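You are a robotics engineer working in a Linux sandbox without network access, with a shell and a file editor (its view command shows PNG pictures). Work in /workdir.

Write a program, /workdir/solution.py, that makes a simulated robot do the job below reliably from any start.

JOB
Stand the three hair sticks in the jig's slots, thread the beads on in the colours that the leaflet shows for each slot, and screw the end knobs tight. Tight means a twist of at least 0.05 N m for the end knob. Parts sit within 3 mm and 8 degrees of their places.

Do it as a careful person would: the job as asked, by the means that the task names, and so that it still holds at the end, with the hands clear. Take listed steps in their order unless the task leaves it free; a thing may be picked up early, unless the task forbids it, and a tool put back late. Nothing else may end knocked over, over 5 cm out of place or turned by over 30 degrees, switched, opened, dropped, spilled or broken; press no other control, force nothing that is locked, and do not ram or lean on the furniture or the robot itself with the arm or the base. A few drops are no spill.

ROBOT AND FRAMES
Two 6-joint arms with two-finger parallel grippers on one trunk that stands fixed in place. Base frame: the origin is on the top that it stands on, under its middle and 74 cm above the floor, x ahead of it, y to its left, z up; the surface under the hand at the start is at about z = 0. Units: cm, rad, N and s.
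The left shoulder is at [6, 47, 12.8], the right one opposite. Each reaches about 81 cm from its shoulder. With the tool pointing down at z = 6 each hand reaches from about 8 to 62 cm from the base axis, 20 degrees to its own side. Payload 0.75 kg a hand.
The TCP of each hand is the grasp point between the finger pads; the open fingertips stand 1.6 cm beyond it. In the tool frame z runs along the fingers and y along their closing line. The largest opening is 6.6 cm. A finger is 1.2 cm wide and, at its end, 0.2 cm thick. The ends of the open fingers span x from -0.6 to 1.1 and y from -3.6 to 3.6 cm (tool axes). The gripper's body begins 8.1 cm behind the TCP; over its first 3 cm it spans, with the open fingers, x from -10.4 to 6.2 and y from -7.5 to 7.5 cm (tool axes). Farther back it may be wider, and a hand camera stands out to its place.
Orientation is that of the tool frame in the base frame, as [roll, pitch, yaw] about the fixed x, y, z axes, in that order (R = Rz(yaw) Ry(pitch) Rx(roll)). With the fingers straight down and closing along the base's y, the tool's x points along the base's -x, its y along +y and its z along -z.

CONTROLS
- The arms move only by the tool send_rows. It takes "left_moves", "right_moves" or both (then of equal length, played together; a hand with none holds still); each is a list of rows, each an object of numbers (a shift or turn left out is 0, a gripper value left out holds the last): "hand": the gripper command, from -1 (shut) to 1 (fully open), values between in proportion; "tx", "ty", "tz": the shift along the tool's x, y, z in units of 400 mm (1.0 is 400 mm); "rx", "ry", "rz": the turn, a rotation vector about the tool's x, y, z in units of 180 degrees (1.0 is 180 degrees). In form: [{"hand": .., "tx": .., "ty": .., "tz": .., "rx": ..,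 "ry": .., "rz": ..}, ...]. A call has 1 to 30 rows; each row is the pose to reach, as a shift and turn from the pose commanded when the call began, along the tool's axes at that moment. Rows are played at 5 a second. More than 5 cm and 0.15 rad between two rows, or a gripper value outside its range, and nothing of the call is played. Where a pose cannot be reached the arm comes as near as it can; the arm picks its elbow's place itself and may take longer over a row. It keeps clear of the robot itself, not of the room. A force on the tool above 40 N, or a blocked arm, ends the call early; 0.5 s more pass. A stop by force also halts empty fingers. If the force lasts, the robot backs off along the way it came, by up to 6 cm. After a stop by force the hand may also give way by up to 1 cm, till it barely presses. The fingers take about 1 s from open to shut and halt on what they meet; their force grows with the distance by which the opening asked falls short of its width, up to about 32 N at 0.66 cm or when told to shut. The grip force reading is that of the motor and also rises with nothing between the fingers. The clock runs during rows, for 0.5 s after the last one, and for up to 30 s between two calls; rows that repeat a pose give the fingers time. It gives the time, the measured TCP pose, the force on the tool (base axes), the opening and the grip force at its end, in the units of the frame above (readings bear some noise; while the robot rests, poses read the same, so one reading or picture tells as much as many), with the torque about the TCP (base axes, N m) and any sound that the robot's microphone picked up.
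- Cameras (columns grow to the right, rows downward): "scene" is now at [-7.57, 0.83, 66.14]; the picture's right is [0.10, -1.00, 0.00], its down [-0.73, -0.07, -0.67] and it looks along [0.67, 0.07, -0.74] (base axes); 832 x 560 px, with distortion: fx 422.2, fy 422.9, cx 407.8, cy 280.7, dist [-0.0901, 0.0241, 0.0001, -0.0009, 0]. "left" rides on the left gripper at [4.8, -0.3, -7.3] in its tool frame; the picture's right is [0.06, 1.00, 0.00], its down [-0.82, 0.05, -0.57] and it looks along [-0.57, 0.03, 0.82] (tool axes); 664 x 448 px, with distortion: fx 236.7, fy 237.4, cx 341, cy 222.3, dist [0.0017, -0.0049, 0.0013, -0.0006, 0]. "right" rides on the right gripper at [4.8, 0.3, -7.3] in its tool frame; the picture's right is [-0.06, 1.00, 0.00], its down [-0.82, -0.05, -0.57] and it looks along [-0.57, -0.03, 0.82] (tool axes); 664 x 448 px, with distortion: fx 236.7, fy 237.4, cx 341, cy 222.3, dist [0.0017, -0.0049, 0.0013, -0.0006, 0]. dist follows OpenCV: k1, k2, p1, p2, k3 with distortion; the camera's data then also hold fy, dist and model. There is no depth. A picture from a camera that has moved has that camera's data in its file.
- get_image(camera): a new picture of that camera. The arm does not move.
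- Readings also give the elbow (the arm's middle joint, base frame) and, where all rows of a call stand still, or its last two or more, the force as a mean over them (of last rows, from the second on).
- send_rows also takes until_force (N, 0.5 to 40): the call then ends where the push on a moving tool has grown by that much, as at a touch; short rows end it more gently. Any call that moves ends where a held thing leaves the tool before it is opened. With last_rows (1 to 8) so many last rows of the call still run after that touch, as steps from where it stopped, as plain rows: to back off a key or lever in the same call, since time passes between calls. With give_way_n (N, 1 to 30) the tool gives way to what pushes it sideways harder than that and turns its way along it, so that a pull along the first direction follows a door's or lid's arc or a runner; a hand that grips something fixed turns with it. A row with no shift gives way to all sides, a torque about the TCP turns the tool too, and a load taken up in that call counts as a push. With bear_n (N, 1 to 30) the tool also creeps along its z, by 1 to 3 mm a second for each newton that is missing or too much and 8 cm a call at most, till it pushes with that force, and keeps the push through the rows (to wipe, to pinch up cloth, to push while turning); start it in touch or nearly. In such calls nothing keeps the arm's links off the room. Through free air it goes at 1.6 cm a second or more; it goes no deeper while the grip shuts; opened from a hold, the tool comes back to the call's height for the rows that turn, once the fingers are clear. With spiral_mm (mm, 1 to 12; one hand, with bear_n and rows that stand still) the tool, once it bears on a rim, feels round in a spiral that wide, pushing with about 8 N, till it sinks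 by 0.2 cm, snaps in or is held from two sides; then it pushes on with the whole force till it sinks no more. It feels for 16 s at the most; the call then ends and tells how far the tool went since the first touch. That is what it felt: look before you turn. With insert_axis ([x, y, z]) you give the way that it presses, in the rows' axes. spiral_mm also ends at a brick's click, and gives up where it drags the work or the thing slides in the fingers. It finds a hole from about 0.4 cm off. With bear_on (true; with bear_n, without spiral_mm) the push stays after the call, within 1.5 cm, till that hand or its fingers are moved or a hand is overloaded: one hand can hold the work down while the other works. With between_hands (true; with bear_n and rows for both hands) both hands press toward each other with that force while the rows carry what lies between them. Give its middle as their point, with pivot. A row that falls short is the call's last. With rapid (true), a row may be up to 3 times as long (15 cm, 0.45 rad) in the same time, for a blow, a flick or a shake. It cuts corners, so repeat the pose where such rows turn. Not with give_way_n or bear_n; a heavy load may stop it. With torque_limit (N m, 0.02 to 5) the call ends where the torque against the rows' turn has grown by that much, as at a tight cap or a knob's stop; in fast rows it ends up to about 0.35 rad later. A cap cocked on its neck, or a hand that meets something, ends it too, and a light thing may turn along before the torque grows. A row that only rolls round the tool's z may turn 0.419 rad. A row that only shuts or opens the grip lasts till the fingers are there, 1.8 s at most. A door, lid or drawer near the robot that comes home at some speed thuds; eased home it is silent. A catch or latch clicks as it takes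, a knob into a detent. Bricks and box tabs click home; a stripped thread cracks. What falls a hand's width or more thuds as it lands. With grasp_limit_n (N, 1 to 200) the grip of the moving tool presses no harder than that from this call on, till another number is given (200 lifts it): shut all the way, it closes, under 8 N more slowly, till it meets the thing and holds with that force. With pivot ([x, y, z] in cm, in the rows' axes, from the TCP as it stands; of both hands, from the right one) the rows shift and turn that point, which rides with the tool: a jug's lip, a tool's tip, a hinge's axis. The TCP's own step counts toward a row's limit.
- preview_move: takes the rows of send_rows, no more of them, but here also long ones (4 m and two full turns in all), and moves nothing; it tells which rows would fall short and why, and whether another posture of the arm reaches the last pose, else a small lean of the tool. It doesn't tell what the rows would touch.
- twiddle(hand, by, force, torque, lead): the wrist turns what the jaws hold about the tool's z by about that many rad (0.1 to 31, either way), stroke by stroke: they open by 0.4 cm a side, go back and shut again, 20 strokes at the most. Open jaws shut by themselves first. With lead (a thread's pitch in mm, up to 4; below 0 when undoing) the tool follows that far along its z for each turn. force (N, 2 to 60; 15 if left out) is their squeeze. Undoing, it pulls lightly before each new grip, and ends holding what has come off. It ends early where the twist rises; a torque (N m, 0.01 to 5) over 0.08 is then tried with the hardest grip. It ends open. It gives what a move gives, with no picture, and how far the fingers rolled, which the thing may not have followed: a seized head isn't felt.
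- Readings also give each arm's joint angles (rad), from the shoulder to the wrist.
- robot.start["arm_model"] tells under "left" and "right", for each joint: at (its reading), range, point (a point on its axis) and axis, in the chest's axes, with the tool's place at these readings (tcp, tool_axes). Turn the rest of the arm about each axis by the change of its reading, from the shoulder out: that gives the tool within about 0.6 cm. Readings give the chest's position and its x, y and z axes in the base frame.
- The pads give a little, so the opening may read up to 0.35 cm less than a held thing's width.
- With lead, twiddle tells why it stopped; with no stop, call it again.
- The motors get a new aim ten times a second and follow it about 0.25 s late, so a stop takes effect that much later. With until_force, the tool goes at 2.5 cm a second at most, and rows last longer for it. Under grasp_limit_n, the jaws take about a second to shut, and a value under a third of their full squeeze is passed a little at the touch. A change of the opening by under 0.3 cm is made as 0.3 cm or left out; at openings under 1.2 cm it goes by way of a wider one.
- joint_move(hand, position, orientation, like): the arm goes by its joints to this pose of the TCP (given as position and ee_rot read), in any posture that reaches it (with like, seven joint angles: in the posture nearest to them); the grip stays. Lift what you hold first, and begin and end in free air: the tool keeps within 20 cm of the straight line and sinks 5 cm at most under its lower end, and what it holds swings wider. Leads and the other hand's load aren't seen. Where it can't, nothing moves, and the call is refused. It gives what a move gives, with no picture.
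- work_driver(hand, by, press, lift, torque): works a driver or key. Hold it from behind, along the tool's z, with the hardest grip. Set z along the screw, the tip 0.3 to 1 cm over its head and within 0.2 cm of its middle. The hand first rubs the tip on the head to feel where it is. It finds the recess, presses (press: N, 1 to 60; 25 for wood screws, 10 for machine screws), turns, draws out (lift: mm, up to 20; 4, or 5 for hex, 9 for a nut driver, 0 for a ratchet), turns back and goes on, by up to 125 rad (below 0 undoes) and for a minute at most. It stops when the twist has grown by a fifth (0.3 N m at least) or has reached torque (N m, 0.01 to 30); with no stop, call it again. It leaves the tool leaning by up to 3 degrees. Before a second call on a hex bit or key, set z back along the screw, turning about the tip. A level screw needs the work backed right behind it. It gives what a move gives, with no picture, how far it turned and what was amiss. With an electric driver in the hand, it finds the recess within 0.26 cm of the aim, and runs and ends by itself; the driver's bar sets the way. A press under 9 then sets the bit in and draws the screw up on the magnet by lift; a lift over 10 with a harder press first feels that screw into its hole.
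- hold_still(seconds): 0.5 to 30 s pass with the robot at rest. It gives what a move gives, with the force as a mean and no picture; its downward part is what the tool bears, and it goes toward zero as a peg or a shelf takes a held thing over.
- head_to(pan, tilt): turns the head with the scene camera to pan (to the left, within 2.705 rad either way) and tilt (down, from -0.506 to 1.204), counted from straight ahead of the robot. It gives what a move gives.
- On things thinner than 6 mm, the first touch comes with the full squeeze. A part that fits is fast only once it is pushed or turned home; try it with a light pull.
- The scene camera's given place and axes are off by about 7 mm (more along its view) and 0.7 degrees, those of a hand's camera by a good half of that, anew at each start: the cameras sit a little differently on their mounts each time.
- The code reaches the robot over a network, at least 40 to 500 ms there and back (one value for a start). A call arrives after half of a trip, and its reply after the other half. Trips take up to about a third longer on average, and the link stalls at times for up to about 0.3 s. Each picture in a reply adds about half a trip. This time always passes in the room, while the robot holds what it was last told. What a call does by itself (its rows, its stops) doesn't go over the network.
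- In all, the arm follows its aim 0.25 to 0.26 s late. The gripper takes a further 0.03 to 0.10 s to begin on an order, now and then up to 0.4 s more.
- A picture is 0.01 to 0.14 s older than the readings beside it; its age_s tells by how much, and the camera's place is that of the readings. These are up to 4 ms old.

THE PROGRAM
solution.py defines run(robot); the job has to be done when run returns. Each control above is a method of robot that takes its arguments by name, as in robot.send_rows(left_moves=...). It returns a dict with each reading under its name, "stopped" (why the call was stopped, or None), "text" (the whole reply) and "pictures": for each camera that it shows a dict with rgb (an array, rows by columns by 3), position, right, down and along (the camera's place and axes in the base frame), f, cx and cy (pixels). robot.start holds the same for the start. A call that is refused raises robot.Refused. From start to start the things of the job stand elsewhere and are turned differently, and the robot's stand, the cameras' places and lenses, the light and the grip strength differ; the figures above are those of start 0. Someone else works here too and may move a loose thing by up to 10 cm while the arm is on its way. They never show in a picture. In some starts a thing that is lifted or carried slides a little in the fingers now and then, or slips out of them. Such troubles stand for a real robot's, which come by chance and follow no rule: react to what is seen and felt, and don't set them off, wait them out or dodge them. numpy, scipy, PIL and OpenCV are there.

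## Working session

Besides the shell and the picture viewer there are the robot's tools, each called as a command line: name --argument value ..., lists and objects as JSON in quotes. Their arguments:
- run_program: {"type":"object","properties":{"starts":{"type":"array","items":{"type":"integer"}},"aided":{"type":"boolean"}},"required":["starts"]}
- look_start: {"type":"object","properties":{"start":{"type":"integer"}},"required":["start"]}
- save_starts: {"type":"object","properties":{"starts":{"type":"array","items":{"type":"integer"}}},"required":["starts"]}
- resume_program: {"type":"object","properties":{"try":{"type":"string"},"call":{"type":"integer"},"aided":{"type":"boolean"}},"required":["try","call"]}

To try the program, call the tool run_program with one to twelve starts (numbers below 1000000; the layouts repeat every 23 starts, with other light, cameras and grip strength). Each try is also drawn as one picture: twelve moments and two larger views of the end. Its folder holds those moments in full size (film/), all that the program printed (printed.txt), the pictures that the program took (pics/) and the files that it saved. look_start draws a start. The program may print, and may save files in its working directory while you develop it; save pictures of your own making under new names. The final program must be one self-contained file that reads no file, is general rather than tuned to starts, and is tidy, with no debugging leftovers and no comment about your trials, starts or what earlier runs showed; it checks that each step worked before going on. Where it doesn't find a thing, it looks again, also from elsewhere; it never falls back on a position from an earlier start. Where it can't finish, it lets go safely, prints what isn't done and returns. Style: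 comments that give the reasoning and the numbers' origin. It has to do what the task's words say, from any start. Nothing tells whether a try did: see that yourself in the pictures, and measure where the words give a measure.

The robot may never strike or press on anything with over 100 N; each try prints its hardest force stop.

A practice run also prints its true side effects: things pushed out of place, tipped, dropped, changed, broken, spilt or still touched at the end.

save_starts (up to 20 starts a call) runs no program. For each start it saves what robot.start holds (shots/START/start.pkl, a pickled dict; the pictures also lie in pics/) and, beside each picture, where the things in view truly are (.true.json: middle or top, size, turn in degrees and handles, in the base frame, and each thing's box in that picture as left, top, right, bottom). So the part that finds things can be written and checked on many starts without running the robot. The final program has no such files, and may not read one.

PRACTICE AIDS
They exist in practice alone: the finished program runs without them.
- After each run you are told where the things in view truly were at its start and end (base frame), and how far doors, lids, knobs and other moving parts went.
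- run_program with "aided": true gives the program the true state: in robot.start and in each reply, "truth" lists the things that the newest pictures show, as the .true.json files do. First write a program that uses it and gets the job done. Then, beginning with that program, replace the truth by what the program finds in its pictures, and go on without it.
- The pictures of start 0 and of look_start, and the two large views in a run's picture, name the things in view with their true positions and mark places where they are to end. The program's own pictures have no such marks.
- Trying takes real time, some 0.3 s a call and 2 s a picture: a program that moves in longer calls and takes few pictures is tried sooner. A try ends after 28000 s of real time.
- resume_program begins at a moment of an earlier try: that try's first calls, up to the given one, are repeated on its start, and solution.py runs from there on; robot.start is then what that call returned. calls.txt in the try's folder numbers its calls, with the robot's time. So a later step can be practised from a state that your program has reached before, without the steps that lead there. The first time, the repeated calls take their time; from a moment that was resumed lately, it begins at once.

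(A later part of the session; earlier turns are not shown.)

```bash
cd /workdir; cat src/s9_parts.py
```

```text
# ---------------------------------------------------------------- beads and knobs on the table

LOOKALIKE = {"yellow": "knob", "knob": "yellow"}


def resting(kind, spot, ground, stance, yaw):
    """A part at rest. On its head, a knob has its origin 0.9 above the ground."""
    height = {1: BEAD / 2, 0: SHAPES[kind][1] / 2, -1: 0.9}[stance]
    axes = {1: np.eye(3), 0: np.roll(np.eye(3), 1, 0), -1: FINGERS_DOWN}[stance]
    return Part(kind, flat(*spot[:2], yaw, ground + height) @ pose(axes), ground=ground)


def hue_map(view, kind):
    """How much each pixel of a close view has a kind's colour. Glare may be any kind's.

    Brass and yellow have log(blue / green) under -1, wood in shadow -0.6; log(red / green) is 0.35 and 0.22."""
    tone = tones(view.image)
    hue = likeness(tone, kind)
    if kind in LOOKALIKE:
        redness = (tone[..., 0] - 0.285) * (8 if kind == "knob" else -8)
        hue = np.clip(-2 * tone[..., 1] - 1.2, 0, 1) * np.clip(0.8 + redness, 0, 1)
    return np.float32(np.maximum(hue, np.clip((view.image.mean(2) - 200) / 60, 0, 0.5)))


def shift_part(view, hues, part, reach):
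    """Shifts a part over its ground to where it has edges round it and its colour inside. Returns a score."""
    _, pixels, normals = part.edges()(view, inverse(view.camera) @ part.frame)
    if len(pixels) < 12:
        return 0.0
    shifts, middle = level_shifts(reach, 0.045), view.project(part.place)
    moves, pixels, normals = (view.project(part.place + shifts) - middle)[:, None], pixels[::2], normals[::2]
    change = norm(sample(view.image, pixels + moves + normals) - sample(view.image, pixels + moves - normals))
    colour = sample(hues, middle + 0.68 * (pixels - middle) + moves).mean(1)
    score = (change / (change + 25)).mean(1) * (0.15 + colour) * np.exp(-0.15 * norm(shifts) ** 2)
    part.frame = moved(part.frame, shifts[score.argmax()])
    return score.max()


def fit_part(view, part, slack, reaches):
    """Fits a part that rests on its ground within slack of its pose."""
    spin = 0.15 if part.sides or part.stance == 0 else 0
    return Fit(part.edges(), [(view, view.camera)], part.frame, [slack, slack, 0.09, 0, 0, spin], reaches,
               pivot=pose(position=part.place))


def merit(view, hues, part):
    """Fits a part and rates the fit: by its edges, and by its colour, which has to end at them.

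    Outlines are much the same in any stance, so marks on top count too: a dark hole where none
    should be, and the streaks that its flutes make along a lying knob."""
    fit = fit_part(view, part, 0.1, (3, 2, 1.5))
    if not fit.count:
        return 0.0
    part.frame = fit.frame
    middle, light, top = view.project(part.place), view.image.mean(2), part.place + 0.55 * UP
    outline = solid_edges([part.outline], held=True)(view, inverse(view.camera) @ part.frame)[1] - middle
    inside, outside = (sample(hues, middle + scale * outline).mean() for scale in (0.68, 1.3))
    value = fit.support + 0.25 * inside - 0.4 * outside * (part.kind != "white")        # the plate is white too
    if part.stance == 0 or (part.kind, part.stance) == ("knob", 1):
        hole, face = (np.median(sample(light, view.project(top + ring(radius, 0, 12)))) for radius in (0.1, 0.45))
        value -= 0.3 * np.clip(2 * np.log((face + 8) / (hole + 8)) - 0.5, 0, 1)
    if (part.kind, part.stance) == ("knob", 0):
        patch, axis = top + level_shifts(0.45, 0.06), part.frame[:3, 2]
        along, across = (np.std(sample(light, view.project(patch + 0.08 * way)) - sample(light, view.project(patch)))
                         for way in (axis, np.cross(UP, axis)))
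        value += 0.4 * ((across - along) / (across + along + 1) - 0.2)
    return value


def resight(view, part):
    """The merit and the pose of a part that should still be within 0.5 cm of its pose.

    Flat sides that mirror their surroundings can lead the shift astray, so the pose as it was is tried too."""
    hues, trials = hue_map(view, part.kind), [Part(part.kind, part.frame, ground=part.ground) for _ in range(2)]
    shift_part(view, hues, trials[1], 0.5)
    return max(((merit(view, hues, trial), trial.frame) for trial in trials), key=lambda pair: pair[0])


def guesses(view, near):
    """What may rest within 1.4 cm of a listed part: for each kind and stance a merit and the part."""
    maps = {kind: hue_map(view, kind) for kind in SHAPES}
    firsts = [resting(kind, near.place, near.ground, 1, 0) for kind in SHAPES]
    scores, found = [shift_part(view, maps[part.kind], part, 1.4) for part in firsts], {}
    for first, score in zip(firsts, scores):
        kind, hues = first.kind, maps[first.kind]
        if score > 0.6 * max(scores) or kind == near.kind:
            turns = {1: 360 // (first.sides or 360), 0: 180} if kind != "knob" else {1: 1, 0: 360, -1: 1}
            for stance, period in turns.items():
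                yaws = np.radians(range(0, period, 20))
                trials = [resting(kind, first.place, near.ground, stance, yaw) for yaw in yaws]
                trials.sort(key=lambda part: -shift_part(view, hues, part, 0.4))
                rated = [(merit(view, hues, part), part) for part in trials[:5]]
                found[kind, stance] = max(rated, key=lambda pair: pair[0])
    return found


class Stock:
    """Keeps track of the loose parts, and looks for those that are missing."""

    def __init__(self, bench):
        self.bench, self.room, self.parts = bench, bench.room, []
        self.upset = set()                  # the kinds of which one may no longer be on its foot

    def enter(self, part):
        """A doubtful find is listed, but is no obstacle."""
        solid = part.sure or part.score > 0.4 and not part.ground
        self.room.things[part] = (post_points(*part.place[:2], 0.85, 1.5) + part.ground * UP)[:None if solid else 0]
        if part not in self.parts:
            self.parts.append(part)

    def remove(self, part):
        self.parts.remove(part)
        del self.room.things[part]

    def update(self, views, area=WORK_AREA, ground=0.0):
        """Enters what the views show at one level; returns the known parts that they show.

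        With the head turned, its camera may put a part 2 cm from where a hand's camera does."""
        seen = []
        for found in find_parts(views, self.room.fixtures(), area, ground):
            def distance(known):
                alike = found.kind in (known.kind, LOOKALIKE.get(known.kind)) and known not in seen and known.score
                return norm(known.place - found.place) / (2.2 if alike else 1.2)

            if self.room.ground(found.place) == ground and not self.room.on_robot(found.place):
                part = min(self.parts, key=distance, default=found)
                if distance(part) > 1:
                    part = found
                elif found.score > part.score and part not in seen:
                    part.kind, part.frame, part.ground = found.kind, found.frame, ground
                    part.score, part.sure = found.score, False
                self.enter(part)
                seen.append(part)
        return seen

    def choose(self, kind, searches):
        """The likeliest part of a kind. The longer the search, the less likely it has to be."""
        def rank(part):
            doubt = 0.45 - 0.04 * part.score if part.kind == LOOKALIKE.get(kind) and not part.sure else 0
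            return (part.score if part.kind == kind else min(doubt, 0.7 * part.score)) * 0.7 ** part.failures

        for enough in np.linspace(0.4, 0.05, 15):
            best = max(self.parts, key=rank, default=None)
            if best and rank(best) > enough:
                return best
            view = next(searches, None)
            if view:
                self.update([view])
                for frame, half in self.room.ledges.values():
                    self.update([view], around(frame[:3, 3], max(half) + 2), half[2])
                note("search", kind, [(part.kind, part.score, part.place) for part in self.parts if part.kind == kind])
        return None

    def identify(self, views, part):
        """Settles what a part is and how it rests, from ever more close views till they leave no doubt.

        A merit counts by what it has over 0.5. Things that are not of the kit stay under 0.78."""
        totals, best, mean = {}, {}, 0.0
        for count, view in enumerate(views, 1):
            for (kind, stance), (value, guess) in guesses(view, part).items():
                value -= 0.0 if stance == 1 else 0.04 if kind in self.upset else 0.2
                value -= 0.0 if kind == part.kind else 0.1 * norm(guess.place - part.place) ** 2 + 0.04
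                totals[kind, stance] = totals.get((kind, stance), 0) + max(value - 0.46, 0)
                best[kind, stance] = max(best.get((kind, stance), (-9, None)), (value, guess), key=lambda pair: pair[0])
            first, second = sorted(totals, key=totals.get, reverse=True)[:2]
            mean, (top, guess) = 0.5 + totals[first] / count, best[first]
            note("  is it", first, mean, second, totals[first] - totals[second], guess.place - part.place, guess.frame[:3, 2])
            if mean < 0.6 or mean > 0.85 and totals[first] - totals[second] > 0.12:
                break
        part.score, part.sure = 0.0, False      # it stays listed, so a false find is not tried again and again
        if mean > 0.72 and top > 0.74:
            part.kind, part.frame, part.score, part.sure = guess.kind, guess.frame, 1.0, True
            for double in [other for other in self.parts if other is not part and norm(other.place - part.place) < 1.2]:
                self.remove(double)
        self.enter(part)
        if mean:
            self.update([view], around(part.place, 7), part.ground)
        return part.sure


class Picker:
    """Picks parts off the table, and moves those that the left hand cannot take upright."""

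    def __init__(self, bench, stock):
        self.bench, self.room, self.stock = bench, bench.room, stock
        self.held = None                    # the part in a hand

    @staticmethod
    def grasp(part, yaw, tilt, aside):
        tool = fingertip_grasp(part.place, part.place[2] - part.ground, yaw, tilt)
        # A knob has to sit on the wrist's axis to be turned, and high, to leave the fingers off the beads.
        return tool @ pose(position=(0.25, 0, -0.15) if part.kind == "knob" and tilt == aside == 0 else (aside, 0, 0))

    def plan(self, arm, part, square, side=0.0):
        """The yaw, tilt and sideways shift that take a part with the most room, or None.

        A square grasp meets the part's sides, as nearly along its hole as can be. Any other serves
        only for a look, or to get the part out of a corner. side turns the yaw that is liked best."""
        count = 24 if not square else (part.sides or 24) if part.stance else 2
        first = heading(part.frame[:, 0 if part.stance else 2])
        liked = heading(part.place - arm.shoulder) + side + 0.7 * (part.failures // 2) * (-1) ** part.failures
        ways = []
        for way in itertools.product(wrap(first + np.arange(count) * 2 * np.pi / count), TILTS,
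                                     (0,) if square else (0, 0.35, -0.35)):
            yaw, tilt, aside = way
            if square:
                along = -self.grasp(part, *way)[:3, 2] @ part.frame[:3, 2]
                cost = 2 * np.arccos(np.clip(along if part.kind == "knob" else abs(along), -1, 1))
                cost += 2 * (tilt != 0 and part.stance == 1) + 0.1 * abs(wrap(yaw - liked))
            else:
                cost = 2 * abs(tilt) + 3 * abs(aside) + (0.8 if side else 0.1) * abs(wrap(yaw - liked))
                cost += abs(np.sin(2 * (yaw - first))) * (part.stance == 0 and not side)
            cost += sum(0.9 for old in part.tried if abs(wrap(yaw - old[0])) < 0.7 and abs(tilt - old[1]) < 0.2)
            ways.append((cost, way))
        best = np.inf, None
        for cost, way in sorted(ways):
            path = [arm.solve(back(self.grasp(part, *way), distance)) for distance in (0, 3, 6) if cost < best[0]]
            if path and all(q is not None for q in path):
                gap = self.room.clearance(arm, path[2 * bool(side):], part.width + 1.2, without=self.room.under(part))
                if gap > (0.25 if square else 0.1) and cost + max(1 - gap, 0) < best[0]:
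                    best = cost + max(1 - gap, 0), way
        return best[1]

    def way_for(self, part, choices):
        """The arm and the way for a part, and whether that is square. The left arm is preferred."""
        bench = self.bench
        for square, arm in itertools.product(choices, bench.arms):
            way = self.plan(arm, part, square)
            if way and arm not in bench.calibrated:
                self.stock.update(bench.calibrate(arm))
                way = self.plan(arm, part, square)
            if way:
                return arm, way, square
        return None, None, False

    def close_views(self, arm, part):
        """From 6 cm off and from three sides, as the lamp's glare on a flat top shows from one side only."""
        for side in (0, 1.6, -1.6):
            way = self.plan(arm, part, False, side) or self.plan(arm, part, False, 0.1)
            if way:
                self.bench.travel(arm, back(self.grasp(part, *way), 6), part.width + 1.2)
                yield self.bench.look(arm)

    def pick(self, arm, part, way, square):
        bench, opening, (yaw, tilt, aside) = self.bench, part.width + 1.2, way
        part.tried.append(way)
        bench.travel(arm, back(self.grasp(part, *way), 5), opening)
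        arm.go(back(self.grasp(part, *way), 2.5), speed=1.2)
        value, frame = resight(bench.look(arm), part)
        note("close", part.kind, value, frame[:3, 3] - part.place)
        if value < 0.45:
            raise Trouble(f"the {part.kind} part is no longer in place")
        yaw += square * turn_vector(frame @ inverse(part.frame))[2]
        part.frame = frame
        tool = self.grasp(part, yaw, tilt, aside)
        arm.reach(back(tool, 1.1), 0.2)
        arm.reach(tool, (0.1, 0.2, 0.13), 0.4)
        held = inverse(arm.tool()) @ part.frame
        arm.grip(0, grasp_limit_n=15)
        note("grip", arm.miss(tool), arm.width, arm.squeeze)
        if not (arm.holds(part.width) if square else arm.holds() and arm.width < 2.1):
            arm.grip(opening)
            self.stock.upset.add(part.kind)
            raise Trouble(f"the fingers missed the {part.kind} part")
        if part.kind != "knob" and held[2, 2] > 0:      # a bead is the same either way up
            held = held @ pose(turn([0, np.pi, 0]))
        self.stock.remove(part)
        self.held = Part(part.kind, pose(held[:3, :3], held[:3, 3] * [1, 0, 1]))
        bench.load = [self.held.place]
        arm.go(back(arm.tool(), 3), speed=1.5, free=False)

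    def release(self, arm, opening):
        arm.grip(opening)
        self.held, self.bench.load = None, ()

    def sight_held(self, arm, views):
        """Fits the part between the fingers. If it has slid between the views, the last one counts.

        Where its outline is faint, it is enough that narrow and wide searches end at the same place."""
        part, fits = self.held, []
        for use, slack in ((views, 1), (views[-1:], 1), (views[-1:], 2.5)):
            fits.append(Fit(part.edges(True), [(view, arm.mount) for view in use], part.frame,
                            slack * np.array([0.15, 0.04, 0.1, 0.02, 0.06, 0.04]), (10 * slack, 4, 2, 1.5),
                            pivot=pose(position=part.place)))
            note("held", fits[-1].support, fits[-1].count, fits[-1].frame[:3, 3], fits[-1].frame[:3, 3] - part.place)
            agreed = len(fits) == 3 and np.ptp([fit.frame[:3, 3] for fit in fits], axis=0).max() < 0.1
            best = max(fits, key=lambda fit: fit.support)
            if best.support > (0.42 if agreed else 0.5):
                part.frame = best.frame
                return True
        return False

    def setting_down(self, arm, spot, yaw):
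        """The tool pose that sets the held part on a spot, on its foot if possible, and the part at rest there.

        Let go within 30 degrees of a stance it rocks into it; it would tip over at about 40."""
        axis = self.held.frame[:3, 2]
        tilt = np.arctan2(-axis[0], -axis[2]) if abs(axis[1]) < 0.4 else 0
        if abs(tilt) > max(TILTS) + 0.55:
            tilt -= np.copysign(np.pi / 2, tilt)
        tool = pointing_down((0, 0, 0), yaw, np.clip(tilt, min(TILTS), max(TILTS)))
        fingertips, frame = np.vstack([finger_corners(arm.width, side)[:2] for side in (-1, 1)]), tool @ self.held.frame
        lowest = min(apply(frame, self.held.outline)[:, 2].min(), apply(tool, fingertips)[:, 2].min())
        stance = int(frame[2, 2] / 0.8)
        return (moved(tool, np.r_[spot - frame[:2, 3], 0.05 - lowest]),
                resting(self.held.kind, spot, 0.0, stance, heading(frame[:, 0 if stance else 2])))

    def free_place(self, arm):
        """A spot and a yaw for setting the part down, if possible where the left hand can take it best."""
        places = []
        for spot in itertools.islice(self.bench.free_spots(arm, 2.8), 30):
            for yaw in heading(spot - arm.shoulder[:2]) + np.array([0, 0.7, -0.7, 1.6, -1.6, 3.1]):
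                tool, part = self.setting_down(arm, spot, yaw)
                path = [arm.solve(back(tool, distance)) for distance in (0, 2.5, 5)]
                if all(q is not None for q in path) and self.room.clearance(arm, path, 3.0, self.bench.load) > 0.8:
                    way = self.plan(self.bench.left, part, True)
                    if way and abs(way[1]) == (0 if part.stance == 1 else max(TILTS)):
                        return spot, yaw
                    places.append((spot, yaw))
        if not places:
            raise Trouble("there is no free spot to set the part down")
        return places[RANDOM.integers(len(places))]

    def put_down(self, arm):
        bench, held = self.bench, self.held
        for _ in range(4):
            spot, yaw = self.free_place(arm)
            bench.travel(arm, back(self.setting_down(arm, spot, yaw)[0], 5))
            view = bench.look(arm)
            self.sight_held(arm, [view])
            outline = view.project(held.outline * 1.15, inverse(arm.mount) @ held.frame)
            cv2.fillConvexPoly(view.free, cv2.convexHull(np.int32(outline)), 0)
            self.stock.update([view], around(spot, 5))
            if self.room.floor_gap(np.r_[spot, 0]) > 2:
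                break
        tool, part = self.setting_down(arm, spot, yaw)
        arm.go(back(tool, 1.2), speed=1.2)
        arm.reach(tool, (0.3, 0.3, 0.15), 0.4)
        note("put", arm.miss(tool), spot, part.stance)
        self.release(arm, arm.width + 1.3)
        part.sure = True
        self.stock.enter(part)
        self.stock.upset.add(part.kind)
        arm.go(back(tool, 5), speed=1.5)

    def fetch(self, kind):
        """Ends with a part of the kind upright in the left hand."""
        bench, stock, searches = self.bench, self.stock, self.bench.searches()
        for _ in range(20):
            part = stock.choose(kind, searches)
            if part is None:
                continue
            # How it rests is seen only from close by; till then any way to it will do for a look.
            first_arm = self.way_for(part, [False])[0] or bench.left
            note("fetch", kind, part.kind, part.score, part.place, first_arm.side)
            found = stock.identify(self.close_views(first_arm, part), part)
            part.failures += not found or part.kind == kind
            if not found or part.kind != kind:
                continue
            arm, way, square = self.way_for(part, [True, False])
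            if way and arm is not first_arm:            # each arm has its own small errors
                found = stock.identify(self.close_views(arm, part), part)
                way = found and part.kind == kind and self.plan(arm, part, square)
            note("way", arm and arm.side, way, square)
            if way:
                self.pick(arm, part, way, square)
                if arm is bench.left and square and way[1] == 0 and part.stance == 1:
                    return
                self.put_down(arm)
        raise Lost(f"no {kind} part could be taken")
```

```bash
cd /workdir; cat src/s9b_pins.py; cat src/s9z_run.py
```

```text
# ---------------------------------------------------------------- beads and knobs on the sticks

BEAD_FLOOR = 10.2       # along a stick, where the lowest bead rests on the collar
STROKE = 2.8            # the last joint turns by 3.05 either way; turning down tightens
KNOB_GRIP = SEAT + BEAD_FLOOR + LAYERS * BEAD + 0.42 + FINGERTIP       # the fingertips stay clear of the beads
PLAY = 0.8              # a pin's lean in its slot (0.4) and the arm's error together


def leant(stick, point):
    """The stick leant about its foot to pass through a point."""
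    return pose(swing(stick[:3, 2], point - stick[:3, 3]) @ stick[:3, :3], stick[:3, 3])


def find_topmost(view, part):
    """Shifts the topmost part on a pin on to its outline and its colour. None if it is not there."""
    shifts = level_shifts(PLAY, 0.03)
    moves = (view.project(part.place + shifts) - view.project(part.place))[:, None]
    # A bead's sides mirror the jig and the pin hides the far part of its top.
    facing = heading(inverse(part.frame) @ view.camera[:, 3])
    face = np.vstack([ring(0.52, 0.6, 12, facing)[np.arange(-4, 5)], ring(0.7, 0.4, 12, facing)[np.arange(-3, 4)]])
    colour = likeness(tones(sample(view.image, view.project(apply(part.frame, face)) + moves)), part.kind).mean(1)
    # Without its colour no outline scores above 0.3; the white plate and the brass pin lend theirs some.
    best, frame = 0.48 if part.kind in ("white", "knob") else 0.33, None
    edges = solid_edges([part.outline], spacing=1.5)
    for yaw in np.radians(range(0, 360 // (part.sides or 24), 15)):
        _, pixels, normals = edges(view, inverse(view.camera) @ part.frame @ flat(0, 0, yaw))
        score = contrast(view, pixels + moves, normals).mean(1) * (0.3 + colour) if len(pixels) > 12 else colour * 0
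        if score.max() > best:
            best, frame = score.max(), moved(part.frame, shifts[score.argmax()]) @ flat(0, 0, yaw)
    note("topmost", part.kind, best, None if frame is None else frame[:3, 3] - part.place)
    if frame is None:
        return None
    return Fit(edges, [(view, view.camera)], frame, [0.05, 0.05, 0.05, 0.02, 0.02, 0.1], (2, 1.5)).frame[:3, 3]


def find_tip(view, stick, reach):
    """Where a standing stick's pin ends, and a score to 0.6: its brass is yellower than what is round it."""
    frame, tip = inverse(view.camera) @ stick, apply(stick, (0, 0, STICK_LENGTH))
    _, pixels, normals = solid_edges([BRASS_WORK[0]], spacing=0.5, held=True)(view, frame)
    onward = normals @ unit(view.project(tip) - view.project(tip - UP))
    end, sides, shifts = onward > 0.5, np.abs(onward) < 0.3, level_shifts(reach, 0.02)
    trials = pixels + (view.project(tip + shifts) - view.project(tip))[:, None]
    yellow = np.float32(np.clip(view.image @ [0.5, 0.5, -1], -40, 80) / 120)
    score = (sample(yellow, trials - 1.3 * normals) - sample(yellow, trials + 1.3 * normals)) @ (
        end / end.sum() + sides / sides.sum()) / 2
    return tip + shifts[score.argmax()], score.max()


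class Pins:
    """Threads beads on the standing sticks and screws the knobs on, all with the left hand."""

    def __init__(self, bench, picker, pattern):
        self.bench, self.arm, self.picker = bench, bench.left, picker
        self.kinds = [beads + ["knob"] for beads in pattern]
        self.turned = [0.0, 0.0, 0.0]       # how far each knob was turned on its thread

    def seated(self, slot):
        return self.bench.jig @ flat(0, SLOTS[slot], 0, SEAT)

    def part_on(self, slot, layer):
        """A part in its place. A knob starts 0.4 above the beads and comes down on them in about 38 rad."""
        gap = 0.4 * max(0, 1 - self.turned[slot] / 38) if layer == LAYERS else 0
        return Part(self.kinds[slot][layer], moved(self.seated(slot), (BEAD_FLOOR + BEAD * (layer + 0.5) + gap) * UP))

    def look_down(self, slot, yaw=0.0):
        bench, arm, stick = self.bench, self.arm, self.seated(slot)
        bench.travel(arm, pointing_down(apply(stick, (0, 0, STICK_LENGTH + 4.5)), heading(stick[:, 0]) + yaw), 3.0)
        return bench.look(arm)

    def is_on(self, slot, layer):
        """Glare can hide a colour from one side, so a no takes two looks."""
        return any(find_topmost(self.look_down(slot, yaw), self.part_on(slot, layer)) is not None for yaw in (0, -0.8))

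    def over_pin(self, stick, height):
        """The tool pose that holds the part's foot on the pin's line, height above its tip."""
        part = self.picker.held
        level = pointing_down((0, 0, 0), heading(self.bench.jig[:, 0]))[:3, :3]
        rotation = swing(level @ part.frame[:3, 2], stick[:3, 2]) @ level
        return pose(rotation, apply(stick, (0, 0, STICK_LENGTH + height)) - rotation @ apply(part.frame, (0, 0, -0.6)))

    def aim(self, slot, layer):
        """Brings the part just over the pin, which leans a little in its slot. Returns the stick's pose.

        Part and pin are seen in one picture, so the camera's and the arm's errors mostly cancel.
        A blue bead fades into the mat, so the part is first seen against the jig."""
        bench, arm, stick = self.bench, self.arm, self.seated(slot)
        bench.travel(arm, moved(self.over_pin(stick, 4), bench.jig[:3, :3] @ (-8.5, np.copysign(2.9, -SLOTS[slot]), 0)))
        views = [bench.look(arm)]
        bench.travel(arm, self.over_pin(stick, 4.5))
        arm.reach(self.over_pin(stick, 4), 0.2)
        views.append(bench.look(arm))
        if not self.picker.sight_held(arm, views):
            raise Trouble("the part was not made out in the hand")
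        # From the third bead on the tip is seen against the bead below, and a yellow one hides it.
        # That bead sits within 0.15 of the pin's line, though.
        below = find_topmost(views[-1], self.part_on(slot, layer - 1)) if layer > 1 else None
        if below is None:
            tip, score = find_tip(views[-1], stick, PLAY)
            if score < 0.15 or layer > 2:
                raise Trouble(f"the pin in slot {slot + 1} was not made out")
        else:
            tip, score = find_tip(views[-1], leant(stick, below), 0.15)
            if score < 0.2:
                tip = apply(leant(stick, below), (0, 0, STICK_LENGTH))
        note("pin", score, apply(inverse(stick), tip))
        stick = leant(stick, tip)
        arm.go(self.over_pin(stick, 1.5), speed=0.6)
        arm.reach(self.over_pin(stick, 0.45), (0.06, 0.06, 0.2), 0.4)
        return stick

    def thread(self, slot, layer):
        """Slides the held bead down to just over its seat and lets go.

        If the bead is held up on the way, the soft arm lags its command."""
        bench, arm = self.bench, self.arm
        stick = self.aim(slot, layer)
        for height in [-0.55, -0.9] + [-1.4 - BEAD * k for k in range(LAYERS - layer)]:
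            arm.go(self.over_pin(stick, height), speed=0.4, free=False)
            note("  down", height, arm.miss(self.over_pin(stick, height)))
            if arm.miss(self.over_pin(stick, height))[2] < (-0.35 if height > -2 else -0.6):
                raise Trouble("the bead did not slide down the pin")
        clear = self.over_pin(stick, 2.9)
        self.picker.release(arm, 2.8)
        arm.go(clear, speed=1.5)
        bench.room.things["stood", slot] = stick_points(stick[:3, 3], 0.8, 16.7)

    def has_caught(self, slot):
        """Lifts the knob by a bead's height and back. If it is on the thread, the beads stay put in the picture.

        Only a clear no counts, for drawing away a knob that has caught would pull the stick out."""
        bench, arm = self.bench, self.arm
        before, rest = bench.look(arm), arm.tool()
        arm.go(moved(rest, BEAD * UP), speed=0.4, free=False)
        after = bench.look(arm)
        stick = leant(self.seated(slot), apply(rest, self.picker.held.place))
        facing = heading(inverse(stick) @ before.camera[:, 3])
        wall = apply(stick, np.vstack([ring(0.75, z, 16, facing)[[-1, 0, 1]] for z in np.arange(9.5, 14.6, 0.1)]))
        colours = sample(before.image, before.project(wall))
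        risen, stayed = (norm(sample(after.image, view.project(wall)) - colours).mean() for view in (before, after))
        note("follow", risen, stayed)
        if stayed < risen / 2:
            return False
        arm.go(rest, speed=0.4, free=False)
        return True

    def start_knob(self, slot):
        """Presses the knob on the thread and turns it for one stroke."""
        arm = self.arm
        stick = self.aim(slot, LAYERS)
        arm.grip(0, grasp_limit_n=200)
        arm.go(self.over_pin(stick, -0.45), speed=0.25, free=False)
        note("pressed", arm.miss(self.over_pin(stick, -0.45)), arm.reply["left_force"])
        start, caught = arm.q[5], True
        try:
            arm.roll(-STROKE, 0.25, torque_limit=0.05)
            self.turned[slot] = start - arm.q[5]
            arm.relax()
            caught = self.has_caught(slot)
        finally:
            if caught:
                self.picker.release(arm, 3.2)
        if not caught:
            raise Trouble("the knob did not catch the thread")

    def take_knob(self, slot, raised):
        """Shuts the fingers on a knob that is on its pin, with the wrist turned back for a stroke."""
        bench, arm, knob = self.bench, self.arm, self.part_on(slot, LAYERS)
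        level = KNOB_GRIP + raised
        if norm(arm.tool()[:3, 3] - knob.place) > 2:
            bench.travel(arm, pointing_down(knob.place + 4.5 * UP), 3.2)
            arm.go(pointing_down(np.r_[knob.place[:2], level]), speed=0.8)
        arm.grip(3.2)
        arm.roll(STROKE, 0.4)
        place = find_topmost(bench.look(arm), knob)
        if place is None:
            raise Trouble("the knob was not made out on its pin")
        tool = pointing_down(np.r_[place[:2], level], heading(arm.tool()[:, 1]) - np.pi / 2)
        arm.reach(tool @ pose(position=(-0.05, 0, 0)), (0.08, 0.15, 0.12), 0.3)
        arm.grip(0, grasp_limit_n=200)
        note("regrip", arm.miss(tool), arm.width, arm.squeeze)
        arm.relax()

    def tighten(self, slot):
        """Strokes till the twist rises, then slow turns well past the 0.05 N m asked.

        The fingers slip at about 0.13 N m, so they stop at 0.09."""
        arm, raised = self.arm, 0.0
        self.bench.room.things["stood", slot] = stick_points(self.seated(slot)[:3, 3], 0.8, 18.1)
        try:
            for _ in range(16):
                self.take_knob(slot, raised)
                if not arm.holds(1.27):     # wider than a squeezed knob: the fingers are on the top bead
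                    raised += 0.15 * (arm.width > 1)
                    continue
                start = arm.q[5]
                free = arm.roll(1 - STROKE, 0.22, torque_limit=0.04) and arm.roll(-STROKE, 0.1, torque_limit=0.04)
                self.turned[slot] += start - arm.q[5]
                note("stroke", free, self.turned[slot], arm.width, arm.reply["left_ft_torque"][2])
                if not free and arm.q[5] > 1 - STROKE and self.snug():
                    return
        finally:
            arm.grip(3.2)
        raise Trouble("the knob did not come tight")

    def snug(self):
        """Tight means that the twist twice ends a slow turn, and at the same angle."""
        arm, ends = self.arm, []
        for _ in range(2):
            arm.roll(min(arm.command[5] + 0.25, 2.95), 0.1)
            if arm.roll(max(arm.command[5] - 1.2, -2.95), 0.05, torque_limit=0.09):
                note("snug: no stop", arm.q[5], arm.reply["left_ft_torque"][2])
                return False
            ends.append(arm.q[5])
            note("snug", arm.q[5], arm.width, arm.reply["left_ft_torque"][2])
        arm.roll(min(arm.command[5] + 0.22, 2.95), 0.1)       # back to the middle of the blade's play in its slot
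        return abs(ends[0] - ends[1]) < 0.3 and arm.holds(1.27)

    def sight_knob(self, slot, yaw):
        """Where the arm sees a knob, and how far that is off its place over the slot."""
        knob, view = self.part_on(slot, LAYERS), self.look_down(slot, yaw)
        place = find_topmost(view, knob)
        if place is None:
            raise Trouble("the knob was not made out on its pin")
        return np.array([place, (apply(self.bench.drift(view), place) - knob.place) * [1, 1, 0]])

    def straighten(self, slot, yaw):
        """Leaning in its slot a stick would put its knob up to 0.5 off its place; 0.3 is allowed.

        Seen at a slant a knob seems about 0.1 farther off than it is; views from opposite sides tell how much."""
        bench, arm, extra = self.bench, self.arm, np.zeros(3)
        behind, seen = (self.sight_knob(slot, side) for side in (yaw + np.pi, yaw))
        bias = (seen[1] - behind[1]) / 2
        for attempt in range(7):
            place, lean = (self.sight_knob(slot, yaw) if attempt else seen) - bias
            note("lean", slot, lean, bias)
            if norm(lean) < 0.13 + 0.02 * attempt:
                return
            if attempt:                     # what is left after a push is the hand's own error
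                extra = np.clip(extra + 0.7 * lean, -0.25, 0.25)
            tool = pointing_down(np.r_[place[:2], KNOB_GRIP], heading(bench.jig[:, 0]))
            arm.go(back(tool, 1), speed=1)
            arm.reach(tool, 0.1, 0.4)
            arm.grip(0, grasp_limit_n=8)
            # The fingers centre the knob between them, but along their faces it stays as it was taken.
            upright = moved(tool, -lean - extra) @ pose(position=(arm.miss(tool)[0], 0, 0))
            arm.reach(upright, (0.04, 0.04, 0.2), 0.3)
            note("upright", arm.miss(upright), arm.width)
            arm.grip(3.0)
        print(f"The stick in slot {slot + 1} may still lean in its slot.")


# ---------------------------------------------------------------- the job

class Job:
    def __init__(self, robot):
        self.robot, self.bench = robot, Bench(robot)
        self.sticks, self.stock = Sticks(self.bench), Stock(self.bench)
        self.rescue, self.picker, self.pins = Rescue(self.sticks), Picker(self.bench, self.stock), None
        # The leaflet's order: all sticks, then the beads layer by layer, then the knobs.
        self.to_do = ([("find the kit and read the leaflet", self.survey, ())]
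                      + [(f"stand a stick in slot {slot + 1}", self.stand, (slot,)) for slot in (2, 1, 0)]
                      + [(f"thread bead {layer + 1} in slot {slot + 1}", self.thread, (slot, layer))
                         for layer in range(LAYERS) for slot in range(3)]
                      + [(f"screw the knob tight in slot {slot + 1}", self.screw, (slot,)) for slot in range(3)]
                      + [(f"set the stick in slot {slot + 1} upright", self.straighten, (slot,)) for slot in range(3)])

    def survey(self, attempt):
        bench = self.bench
        scene = bench.prepare(attempt)
        if not self.sticks.find(scene):
            raise Trouble("the rack was not found")
        self.stock.update([scene] + bench.calibrate(bench.left))
        note("stock", [(part.kind, part.score, part.place[:2].round()) for part in self.stock.parts])
        self.pins = Pins(bench, self.picker, read_leaflet(bench))

    def stand(self, attempt, slot):
        """A stick that has left the fingers is in its slot, or back in its hole, or has fallen.

        One that has failed twice in the same grasp goes back to the rack, to be taken afresh."""
        sticks = self.sticks
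        if sticks.held is None and attempt and sticks.is_standing(slot):
            return
        ready = sticks.pick(slot) if sticks.held is None else sticks.held[2, 2] < -0.9 and attempt % 2
        if not ready:
            self.rescue.to_rack()
            if not sticks.pick(slot):
                raise Trouble("the stick did not stay in the rack")
        elif attempt:
            sticks.measure()                # it may have slid in the fingers
        sticks.stand(slot)
        if not sticks.is_standing(slot):
            raise Trouble("the stick does not stand in its slot")

    def supply(self, attempt, kind):
        """A part that has failed twice is set down and taken afresh."""
        for arm in self.bench.arms:
            if self.picker.held and arm.holds() and (attempt % 2 == 0 or arm is self.bench.right
                                                     or self.picker.held.frame[2, 2] > -0.93):
                self.picker.put_down(arm)
        if attempt:
            self.stock.upset.add(kind)
        if not self.picker.held:
            self.picker.fetch(kind)

    def thread(self, attempt, slot, layer):
        if attempt and not self.picker.held and self.pins.is_on(slot, layer):
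            return
        self.supply(attempt, self.pins.kinds[slot][layer])
        self.pins.thread(slot, layer)
        if not self.pins.is_on(slot, layer):
            raise Trouble("the bead is not on the stick")

    def screw(self, attempt, slot):
        if not (attempt and not self.picker.held and self.pins.is_on(slot, LAYERS)):
            self.supply(attempt, "knob")
            self.pins.start_knob(slot)
        self.pins.tighten(slot)
        self.draw_back()

    def straighten(self, attempt, slot):
        self.pins.straighten(slot, 0.2 * attempt)       # glare on the knob changes with the side it is seen from

    def draw_back(self):
        """Straight up is clear everywhere, also with a bead on its pin or a stick in its slot."""
        bench = self.bench
        if not any(arm.holds() for arm in bench.arms):
            self.picker.held = self.sticks.held = None
            bench.load = ()
        for arm in bench.arms:
            height = arm.tool()[2, 3]
            if height < 21.5:
                arm.follow(bench.room.lift(arm, arm.q, 22 if height > 9 else height + 5), speed=1.5, free=False)

    def work(self):
        """A step that fails is tried again from a safe height, and takes up from how things then are."""
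        while self.to_do:
            what, step, arguments = self.to_do[0]
            note("==", what, self.bench.left.reply["time_s"], checkpoint(self))
            for attempt in range(9):
                try:
                    if attempt:
                        self.draw_back()
                    step(attempt, *arguments)
                    break
                except Lost:
                    raise
                except (*MISHAPS, self.robot.Refused) as trouble:
                    print(f"While trying to {what}: {trouble}.")
                    note("TROUBLE", trouble, "" if isinstance(trouble, Trouble) else traceback.format_exc())
            else:
                raise Trouble(f"could not {what}")
            self.to_do.pop(0)

    def finish(self):
        """Whatever is still in a hand goes back to the rack or the table."""
        self.draw_back()
        if self.sticks.held is not None:
            self.rescue.to_rack()
        for arm in self.bench.arms:
            if self.picker.held and arm.holds():
                self.picker.put_down(arm)
        for arm in self.bench.arms:
            self.bench.park(arm)


def run(robot):
    job = Job(robot)
    for stage in (job.work, job.finish):
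        try:
            stage()
        except (*MISHAPS, robot.Refused) as trouble:
            print(f"Gave up: {trouble}.")
    print("Not done: " + "; ".join(what for what, _, _ in job.to_do) if job.to_do else "The job is done.")
```

```bash
cd /workdir; cat dev/y1.py dev/harness.py dev/build.py dev/ends.py; cat runs/046_start119/printed.txt | tail -40; cat runs/046_start124/printed.txt | tail -20
```

```text
exec(open('/workdir/dev/harness.py').read())
_run=run
def run(robot):
    open('code.py','w').write(''.join(open(f).read() for f in sorted(glob.glob('/workdir/src/s*.py'))))
    harness(robot,_run)
exec(open('/workdir/dev/lib.py').read())
import os,time,traceback,copy
LOG=[]; T0=time.time(); QUIET=False
def fmt(w):
    if isinstance(w,(float,np.floating)): return '%.2f'%w
    if isinstance(w,(list,tuple)): return '['+' '.join(fmt(x) for x in w)+']'
    return str(w)
def note(*words):
    line='%d| '%len(LOG)+' '.join(fmt(w) for w in words)
    if QUIET is not None:
        with open(NOTES,'a') as f: f.write(line+'\n')
    else: print(line)
NOTES='notes.txt'
def strip(r):
    r=dict(r)
    if 'pictures' in r: r['pictures']={k:{a:b for a,b in p.items() if a!='rgb'} for k,p in r['pictures'].items()}
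    return r
def load_log(run):
    start,log=pickle.load(open(f'/workdir/runs/{run}/log.pkl','rb')); return start,log
class Done(BaseException): pass
class Tape:
    """Replays the first calls of an earlier run, then goes live; logs everything."""
    def __init__(s,robot,run=None,upto=10**9):
        s.robot=robot; s.old=[]; s.truth=[]
        if run: s.start,s.old=load_log(run); s.old=s.old[:upto]
        else: s.start=robot.start
        s.Refused=getattr(robot,'Refused',KeyError)
    def __getattr__(s,name):
        def call(**kw):
            if len(LOG)<len(s.old):
                n,k,r,jpg=s.old[len(LOG)]
                if n!=name: print('REPLAY MISMATCH',len(LOG),n,name); raise Done()
                LOG.append((n,k,r,jpg)); r=copy.deepcopy(r)
                for c,f in jpg.items(): r['pictures'][c]['rgb']=cv2.imdecode(f,1)
            else:
                if s.robot is None: raise Done()
                r=getattr(s.robot,name)(**kw)
                LOG.append((name,kw,strip(r),{c:cv2.imencode('.png',np.asarray(p['rgb']),[cv2.IMWRITE_PNG_COMPRESSION,1])[1] for c,p in r.get('pictures',{}).items()}))
                if r.get('stopped'): note('STOPPED',name,r['stopped'])
            if r.get('truth'): s.truth=r['truth']
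            return r
        return call
def near_truth(tape,p,word=''):
    c=[t for t in tape.truth if word in t['name']]
    if not c: return None
    t=min(c,key=lambda t:norm(np.subtract(t['centre'],p))); return t['name'],t['centre'],t['yaw'],t['tilt'],t['foot_top_z']
def harness(robot,main,run=None,upto=10**9):
    tape=Tape(robot,run,upto)
    try: main(tape)
    except Done: pass
    except Exception: print(traceback.format_exc()[-900:])
    finally:
        if robot is not None: pickle.dump((tape.start,LOG),open('log.pkl','wb')); print('calls',len(LOG),'cpu',round(time.process_time()))
import io
class _P(pickle.Pickler):
    def persistent_id(s,o):
        if isinstance(o,Tape): return 'TAPE'
        if isinstance(o,type) and globals().get(o.__name__) is o: return o.__name__
class _U(pickle.Unpickler):
    def persistent_load(s,n): return s.tape if n=='TAPE' else globals()[n]
BASE=[0]
def checkpoint(obj,folder='.'):
    n=BASE[0]+len(LOG)
    with open(f'{folder}/cp{n}.pkl','wb') as f: _P(f).dump(obj)
    return n
def restore(tape,run,n):
    u=_U(open(f'/workdir/runs/{run}/cp{n}.pkl','rb')); u.tape=tape; BASE[0]=n
    return u.load()
def views_of(run):
    """(index, camera, picture dict with rgb) of a logged run"""
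    for i,(n,k,r,jpg) in enumerate(load_log(run)[1]):
        for c,f in jpg.items(): yield i,c,dict(r['pictures'][c],rgb=cv2.imdecode(f,1))
import ast,glob,re
src=''.join(open(f).read() for f in sorted(glob.glob('/workdir/src/s*.py')))
lines=src.split('\n'); drop=set()
tree=ast.parse(src)
for node in ast.walk(tree):
    if isinstance(node,ast.Expr) and isinstance(node.value,ast.Call) and getattr(node.value.func,'id','')=='note':
        drop|=set(range(node.lineno-1,node.end_lineno))
    if isinstance(node,ast.FunctionDef) and node.name=='note':
        drop|=set(range(node.lineno-1,node.end_lineno+2))
out='\n'.join(l for i,l in enumerate(lines) if i not in drop)
compile(out,'solution.py','exec')
assert 'note(' not in out and 'checkpoint' not in out
open('/workdir/solution.py','w').write(out)
# unused names
tree=ast.parse(out); words=re.findall(r'\w+',out)
for node in ast.walk(tree):
    if isinstance(node,(ast.FunctionDef,ast.ClassDef)) and words.count(node.name)<2 and node.name not in('run','__init__'): print('unused def',node.name)
    if isinstance(node,ast.FunctionDef):
        st={n.id for n in ast.walk(node) if isinstance(n,ast.Name) and isinstance(n.ctx,ast.Store)}|{a.arg for a in node.args.args}
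        ld={n.id for n in ast.walk(node) if isinstance(n,ast.Name) and isinstance(n.ctx,ast.Load)}
        if st-ld-{'_','self'}: print('unused in',node.name,st-ld-{'_','self'})
at={n.attr for n in ast.walk(tree) if isinstance(n,ast.Attribute) and isinstance(n.ctx,ast.Store)}
ld={n.attr for n in ast.walk(tree) if isinstance(n,ast.Attribute) and isinstance(n.ctx,ast.Load)}
print('unused attrs',at-ld)
print('unused consts',[w for w in set(words) if w.isupper() and len(w)>3 and words.count(w)<2])
print(len(out.split('\n')),'lines; long:',[i+1 for i,l in enumerate(out.split('\n')) if len(l)>125])
import sys,glob,cv2,numpy as np
ims=[]
for run in sys.argv[1:]:
    fs=sorted(glob.glob(f'runs/{run}/pics/*_left.png'),key=lambda f:int(f.split('/')[-1].split('_')[0]))
    im=cv2.imread(fs[-1])[40:340,130:550]
    f=sorted(glob.glob(f'runs/{run}/film/*.png'))[-1]
    cv2.putText(im,run,(4,16),0,.55,(0,255,255),2); ims.append(im)
while len(ims)%4: ims.append(np.zeros_like(ims[0]))
cv2.imwrite('v/a.png',np.vstack([np.hstack(ims[k:k+4]) for k in range(0,len(ims),4)]))
While trying to stand a stick in slot 1: stopped in row 7 (left hand): the held thing left the tool.
While trying to thread bead 2 in slot 3: the green part is no longer in place.
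Gave up: no green part could be taken.
Not done: thread bead 2 in slot 3; thread bead 3 in slot 1; thread bead 3 in slot 2; thread bead 3 in slot 3; thread bead 4 in slot 1; thread bead 4 in slot 2; thread bead 4 in slot 3; screw the knob tight in slot 1; screw the knob tight in slot 2; screw the knob tight in slot 3; set the stick in slot 1 upright; set the stick in slot 2 upright; set the stick in slot 3 upright
The job is done.
```

```bash
cd /workdir; cat src/s1_geom.py src/s2_view.py
```

```text
"""Stands three hair sticks in the jig, threads the beads as the leaflet shows, and screws the knobs tight.

The head's camera finds the jig, the rack and the leaflet. The joints read a few degrees off, so an arm
first learns its errors from views of the jig; the last millimetres of every step are then steered by its
own camera, which sees the fingers, what they hold and the goal in one picture. The left arm does the work;
the right one only brings in parts that lie too far away. Each step is checked, and one that has failed is
taken up again from what is seen: a thing that was moved or has slipped is searched for and picked up anew.
"""

import itertools

import cv2
import numpy as np
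from scipy import ndimage
from scipy.optimize import least_squares
from scipy.spatial import ConvexHull
from scipy.spatial.transform import Rotation

cv2.setNumThreads(1)


class Trouble(Exception):
    """A step did not work out; the text says which."""


class Lost(Trouble):
    """A thing was not found by the widest search, so trying again is of no use."""


MISHAPS = (Trouble, ValueError, IndexError, cv2.error)      # a view that shows nothing can leave a fit without data


# ---------------------------------------------------------------- geometry
# Lengths are in cm and angles in rad. A pose is a 4 x 4 matrix.

UP = np.array([0.0, 0.0, 1.0])
FINGERS_DOWN = np.diag([-1.0, 1.0, -1.0])


def turn(vector):
    return cv2.Rodrigues(np.asarray(vector, float))[0]


def turn_vector(matrix):
    return Rotation.from_matrix(matrix[:3, :3]).as_rotvec()


def pose(rotation=np.eye(3), position=(0, 0, 0)):
    result = np.eye(4)
    result[:3, :3], result[:3, 3] = rotation, position
    return result


def inverse(frame):
    return pose(frame[:3, :3].T, -frame[:3, :3].T @ frame[:3, 3])


def apply(frame, points):
    return np.asarray(points, float) @ frame[:3, :3].T + frame[:3, 3]


def nudge(six):
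    """The pose for a shift (first three numbers) and a turn vector (last three)."""
    return pose(turn(six[3:6]), six[:3])


def six_of(frame):
    return np.r_[frame[:3, 3], turn_vector(frame)]


def flat(x, y, yaw, z=0.0):
    return pose(turn([0, 0, yaw]), (x, y, z))


def moved(frame, shift):
    return pose(frame[:3, :3], frame[:3, 3] + shift)


def pointing_down(position, yaw=0.0, tilt=0.0):
    """A tool pose with the fingers down; tilt swings their tips away from the camera's side."""
    return pose(turn([0, 0, yaw]) @ turn([0, -tilt, 0]) @ FINGERS_DOWN, position)


def norm(vectors):
    return np.linalg.norm(vectors, axis=-1)


def unit(vectors):
    vectors = np.asarray(vectors, float)
    return vectors / (norm(vectors)[..., None] + 1e-12)


def swing(source, target):
    """The shortest turn that takes one direction to another."""
    axis = np.cross(unit(source), unit(target))
    return turn(unit(axis) * np.arctan2(norm(axis), unit(source) @ unit(target)))


def wrap(angle, period=2 * np.pi):
    return (angle + period / 2) % period - period / 2


def around(point, radius):
    return point[0] - radius, point[0] + radius, point[1] - radius, point[1] + radius


def level_shifts(reach, step):
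    return np.array(list(itertools.product(*[np.arange(-reach, reach, step)] * 2, [0])))


def heading(vector):
    return np.arctan2(vector[1], vector[0])


# ---------------------------------------------------------------- pictures and edge fitting

STEP = 0.5      # px between the samples of a profile across an edge
RANDOM = np.random.default_rng(0)


def sample(image, pixels):
    grid = np.asarray(pixels, np.float32).reshape(len(pixels), -1, 2)
    values = cv2.remap(image, grid[..., 0], grid[..., 1], cv2.INTER_LINEAR, borderMode=cv2.BORDER_REPLICATE)
    return values.reshape(np.shape(pixels)[:-1] + image.shape[2:])


class View:
    """A picture with its lens. camera is its best known pose, free marks what no finger hides."""

    def __init__(self, picture):
        self.image = np.asarray(picture["rgb"], np.float32)
        self.focal = np.array([picture["f"], picture.get("fy", picture["f"])])
        self.centre = np.array([picture["cx"], picture["cy"]])
        self.distortion = np.array(picture.get("dist", np.zeros(5)), float)
        axes = np.transpose([picture["right"], picture["down"], picture["along"]])
        self.camera = pose(Rotation.from_matrix(axes).as_matrix(), picture["position"])
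        self.free = np.pad(np.ones(np.subtract(self.image.shape[:2], 4), np.uint8), 2)

    def project(self, points, frame=None):
        """Pixels of points; frame is their pose in the camera (default: they are in the base frame)."""
        points = apply(inverse(self.camera) if frame is None else frame, points)
        x, y = np.moveaxis(points[..., :2] / np.maximum(points[..., 2:], 0.3), -1, 0)
        k1, k2, p1, p2, k3 = self.distortion
        r = np.minimum(x * x + y * y, 4)
        scale = 1 + r * (k1 + r * (k2 + r * k3))
        return np.stack([x * scale + 2 * p1 * x * y + p2 * (r + 2 * x * x),
                         y * scale + 2 * p2 * x * y + p1 * (r + 2 * y * y)], -1) * self.focal + self.centre

    def shows(self, pixels):
        return sample(self.free, np.clip(pixels, -9, 9999)) > 0

    def profiles(self, pixels, normals, reach):
        """Offsets along the normals, the colours there, and how fast these change."""
        offsets = np.arange(-int(reach / STEP) - 4, int(reach / STEP) + 5) * STEP
        line = pixels[:, None] + offsets[:, None] * normals[:, None]
        along = normals[:, None, ::-1] * [-1, 1]
        colours = sum(sample(self.image, line + k * along) for k in (-1, 0, 1)) / 3
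        return offsets[1:-1], colours[:, 1:-1], norm(colours[:, 2:] - colours[:, :-2])


def contrast(view, pixels, normals):
    """0 to 1: how much the colour changes across an edge. The root evens out light and shade."""
    change = norm(np.sqrt(sample(view.image, pixels + normals) + 8) - np.sqrt(sample(view.image, pixels - normals) + 8))
    return change / (change + 1)


def nearest_edges(offsets, strength, reach):
    """Each profile's best edge near offset 0, to a fraction of a pixel, and its strength."""
    peak = strength >= ndimage.maximum_filter1d(strength, 3, axis=1)
    best = np.clip((peak * np.sqrt(strength) * np.exp(-0.5 * (offsets / reach) ** 2)).argmax(1), 2, len(offsets) - 3)
    around = np.take_along_axis(strength, best[:, None] + np.arange(-2, 3), 1)
    weights = np.maximum(around - 0.4 * around[:, 2:3], 0) + 1e-6
    return offsets[best] + STEP * (weights @ np.arange(-2, 3)) / weights.sum(1), around[:, 2]


def along_lines(view, frame, starts, ends, spacing):
    """Points about spacing px apart on straight edges, with their pixels and normals."""
    starts, ends = np.asarray(starts, float), np.asarray(ends, float)
    run = view.project(ends, frame) - view.project(starts, frame)
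    length = np.r_[0, np.cumsum(np.minimum(norm(run), 600))]
    at = np.arange(spacing / 2, length[-1], spacing)
    edge = np.searchsorted(length, at) - 1
    share = (at - length[edge]) / np.diff(length)[edge]
    points = starts[edge] + (ends - starts)[edge] * share[:, None]
    return points, view.project(points, frame), unit(run[edge, ::-1] * [1, -1])


def pixel_motion(view, frame, points, normals):
    """How far each point moves along its normal for each of the six motions of the frame."""
    still = view.project(points, frame)
    return np.stack([((view.project(points, frame @ nudge(motion)) - still) * normals).sum(1) / 1e-4
                     for motion in np.eye(6) * 1e-4], 1)


def search_motion(offsets, evidence, motion, centre, spread):
    """The motion that puts most points on edges: random trials, narrowing down on the best."""
    trials = centre + RANDOM.normal(size=(3000, 6)) * spread
    rows = np.arange(len(evidence))
    for blur in (2.5, 2, 1.5, 1, 0.7, 0.5):
        smooth = ndimage.gaussian_filter1d(evidence, blur / STEP, axis=1, mode="constant")
        smooth[:, [0, -1]] = 0
        index = np.clip((trials @ motion.T - offsets[0]) / STEP + 0.5, 0, len(offsets) - 1).astype(int)
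        score = smooth[rows, index].mean(1) - 0.004 * (((trials - centre) / (spread + 1e-9)) ** 2).sum(1)
        elite = trials[np.argsort(-score)[:40]]
        a, b, c = elite[RANDOM.integers(40, size=(3, 1000))]
        trials = np.vstack([elite, a + 0.5 * (b - c) + 0.02 * RANDOM.normal(size=(1000, 6)) * spread])
    return elite[0]


class Fit:
    """Moves a frame, along its own axes and within spread, till a model's edges lie on the pictures'.

    sights pairs each view with its camera's pose in the frame's parent. edges(view, frame in
    the camera) gives points, pixels and outward normals. Wide reaches are searched, narrow
    ones refined. With pivot, spread is about that pose instead of the frame. support is the
    share of the points that end on an edge."""

    def __init__(self, edges, sights, frame, spread, reaches=(8, 3, 1.5, 1.5), cue=None, pivot=None):
        self.frame, self.support, self.count = frame, 0.0, 0
        lever = np.eye(4) if pivot is None else inverse(frame) @ pivot
        spread = np.asarray(spread, float) + 1e-6
        for reach in reaches:
            parts = []
            for view, camera in sights:
                local = inverse(camera) @ self.frame
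                points, pixels, normals = edges(view, local)
                if len(points):
                    offsets, colours, strength = view.profiles(pixels, normals, reach)
                    parts.append((strength * (cue(colours) if cue else 1),
                                  pixel_motion(view, local @ lever, apply(inverse(lever), points), normals)))
            if sum(len(part[0]) for part in parts) < 12:
                self.support, self.count = 0.0, 0
                return
            strength, motion = (np.concatenate(x) for x in zip(*parts))
            back = six_of(inverse(self.frame @ lever) @ frame @ lever)
            if reach > 3:
                step = search_motion(offsets, strength / (strength + 30), motion, back, spread)
                self.frame = self.frame @ lever @ nudge(step) @ inverse(lever)
                continue
            found, strength = nearest_edges(offsets, strength, reach)
            step = np.zeros(6)
            for scale in (reach, reach / 2, reach / 3, reach / 3):
                # Neighbouring points err together, so one counts as good to 1 px only.
                weights = strength ** 2 / (strength ** 2 + 12 ** 2) / (1 + ((found - motion @ step) / scale) ** 2) ** 2
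                self.information = motion.T * weights @ motion + np.diag(spread ** -2)
                step = np.linalg.solve(self.information, motion.T * weights @ found + back / spread ** 2)
            self.frame = self.frame @ lever @ nudge(step) @ inverse(lever)
            good = (np.abs(found - motion @ step) < 0.7) & (strength > 8)
            self.support, self.count = good.mean(), good.sum()
```

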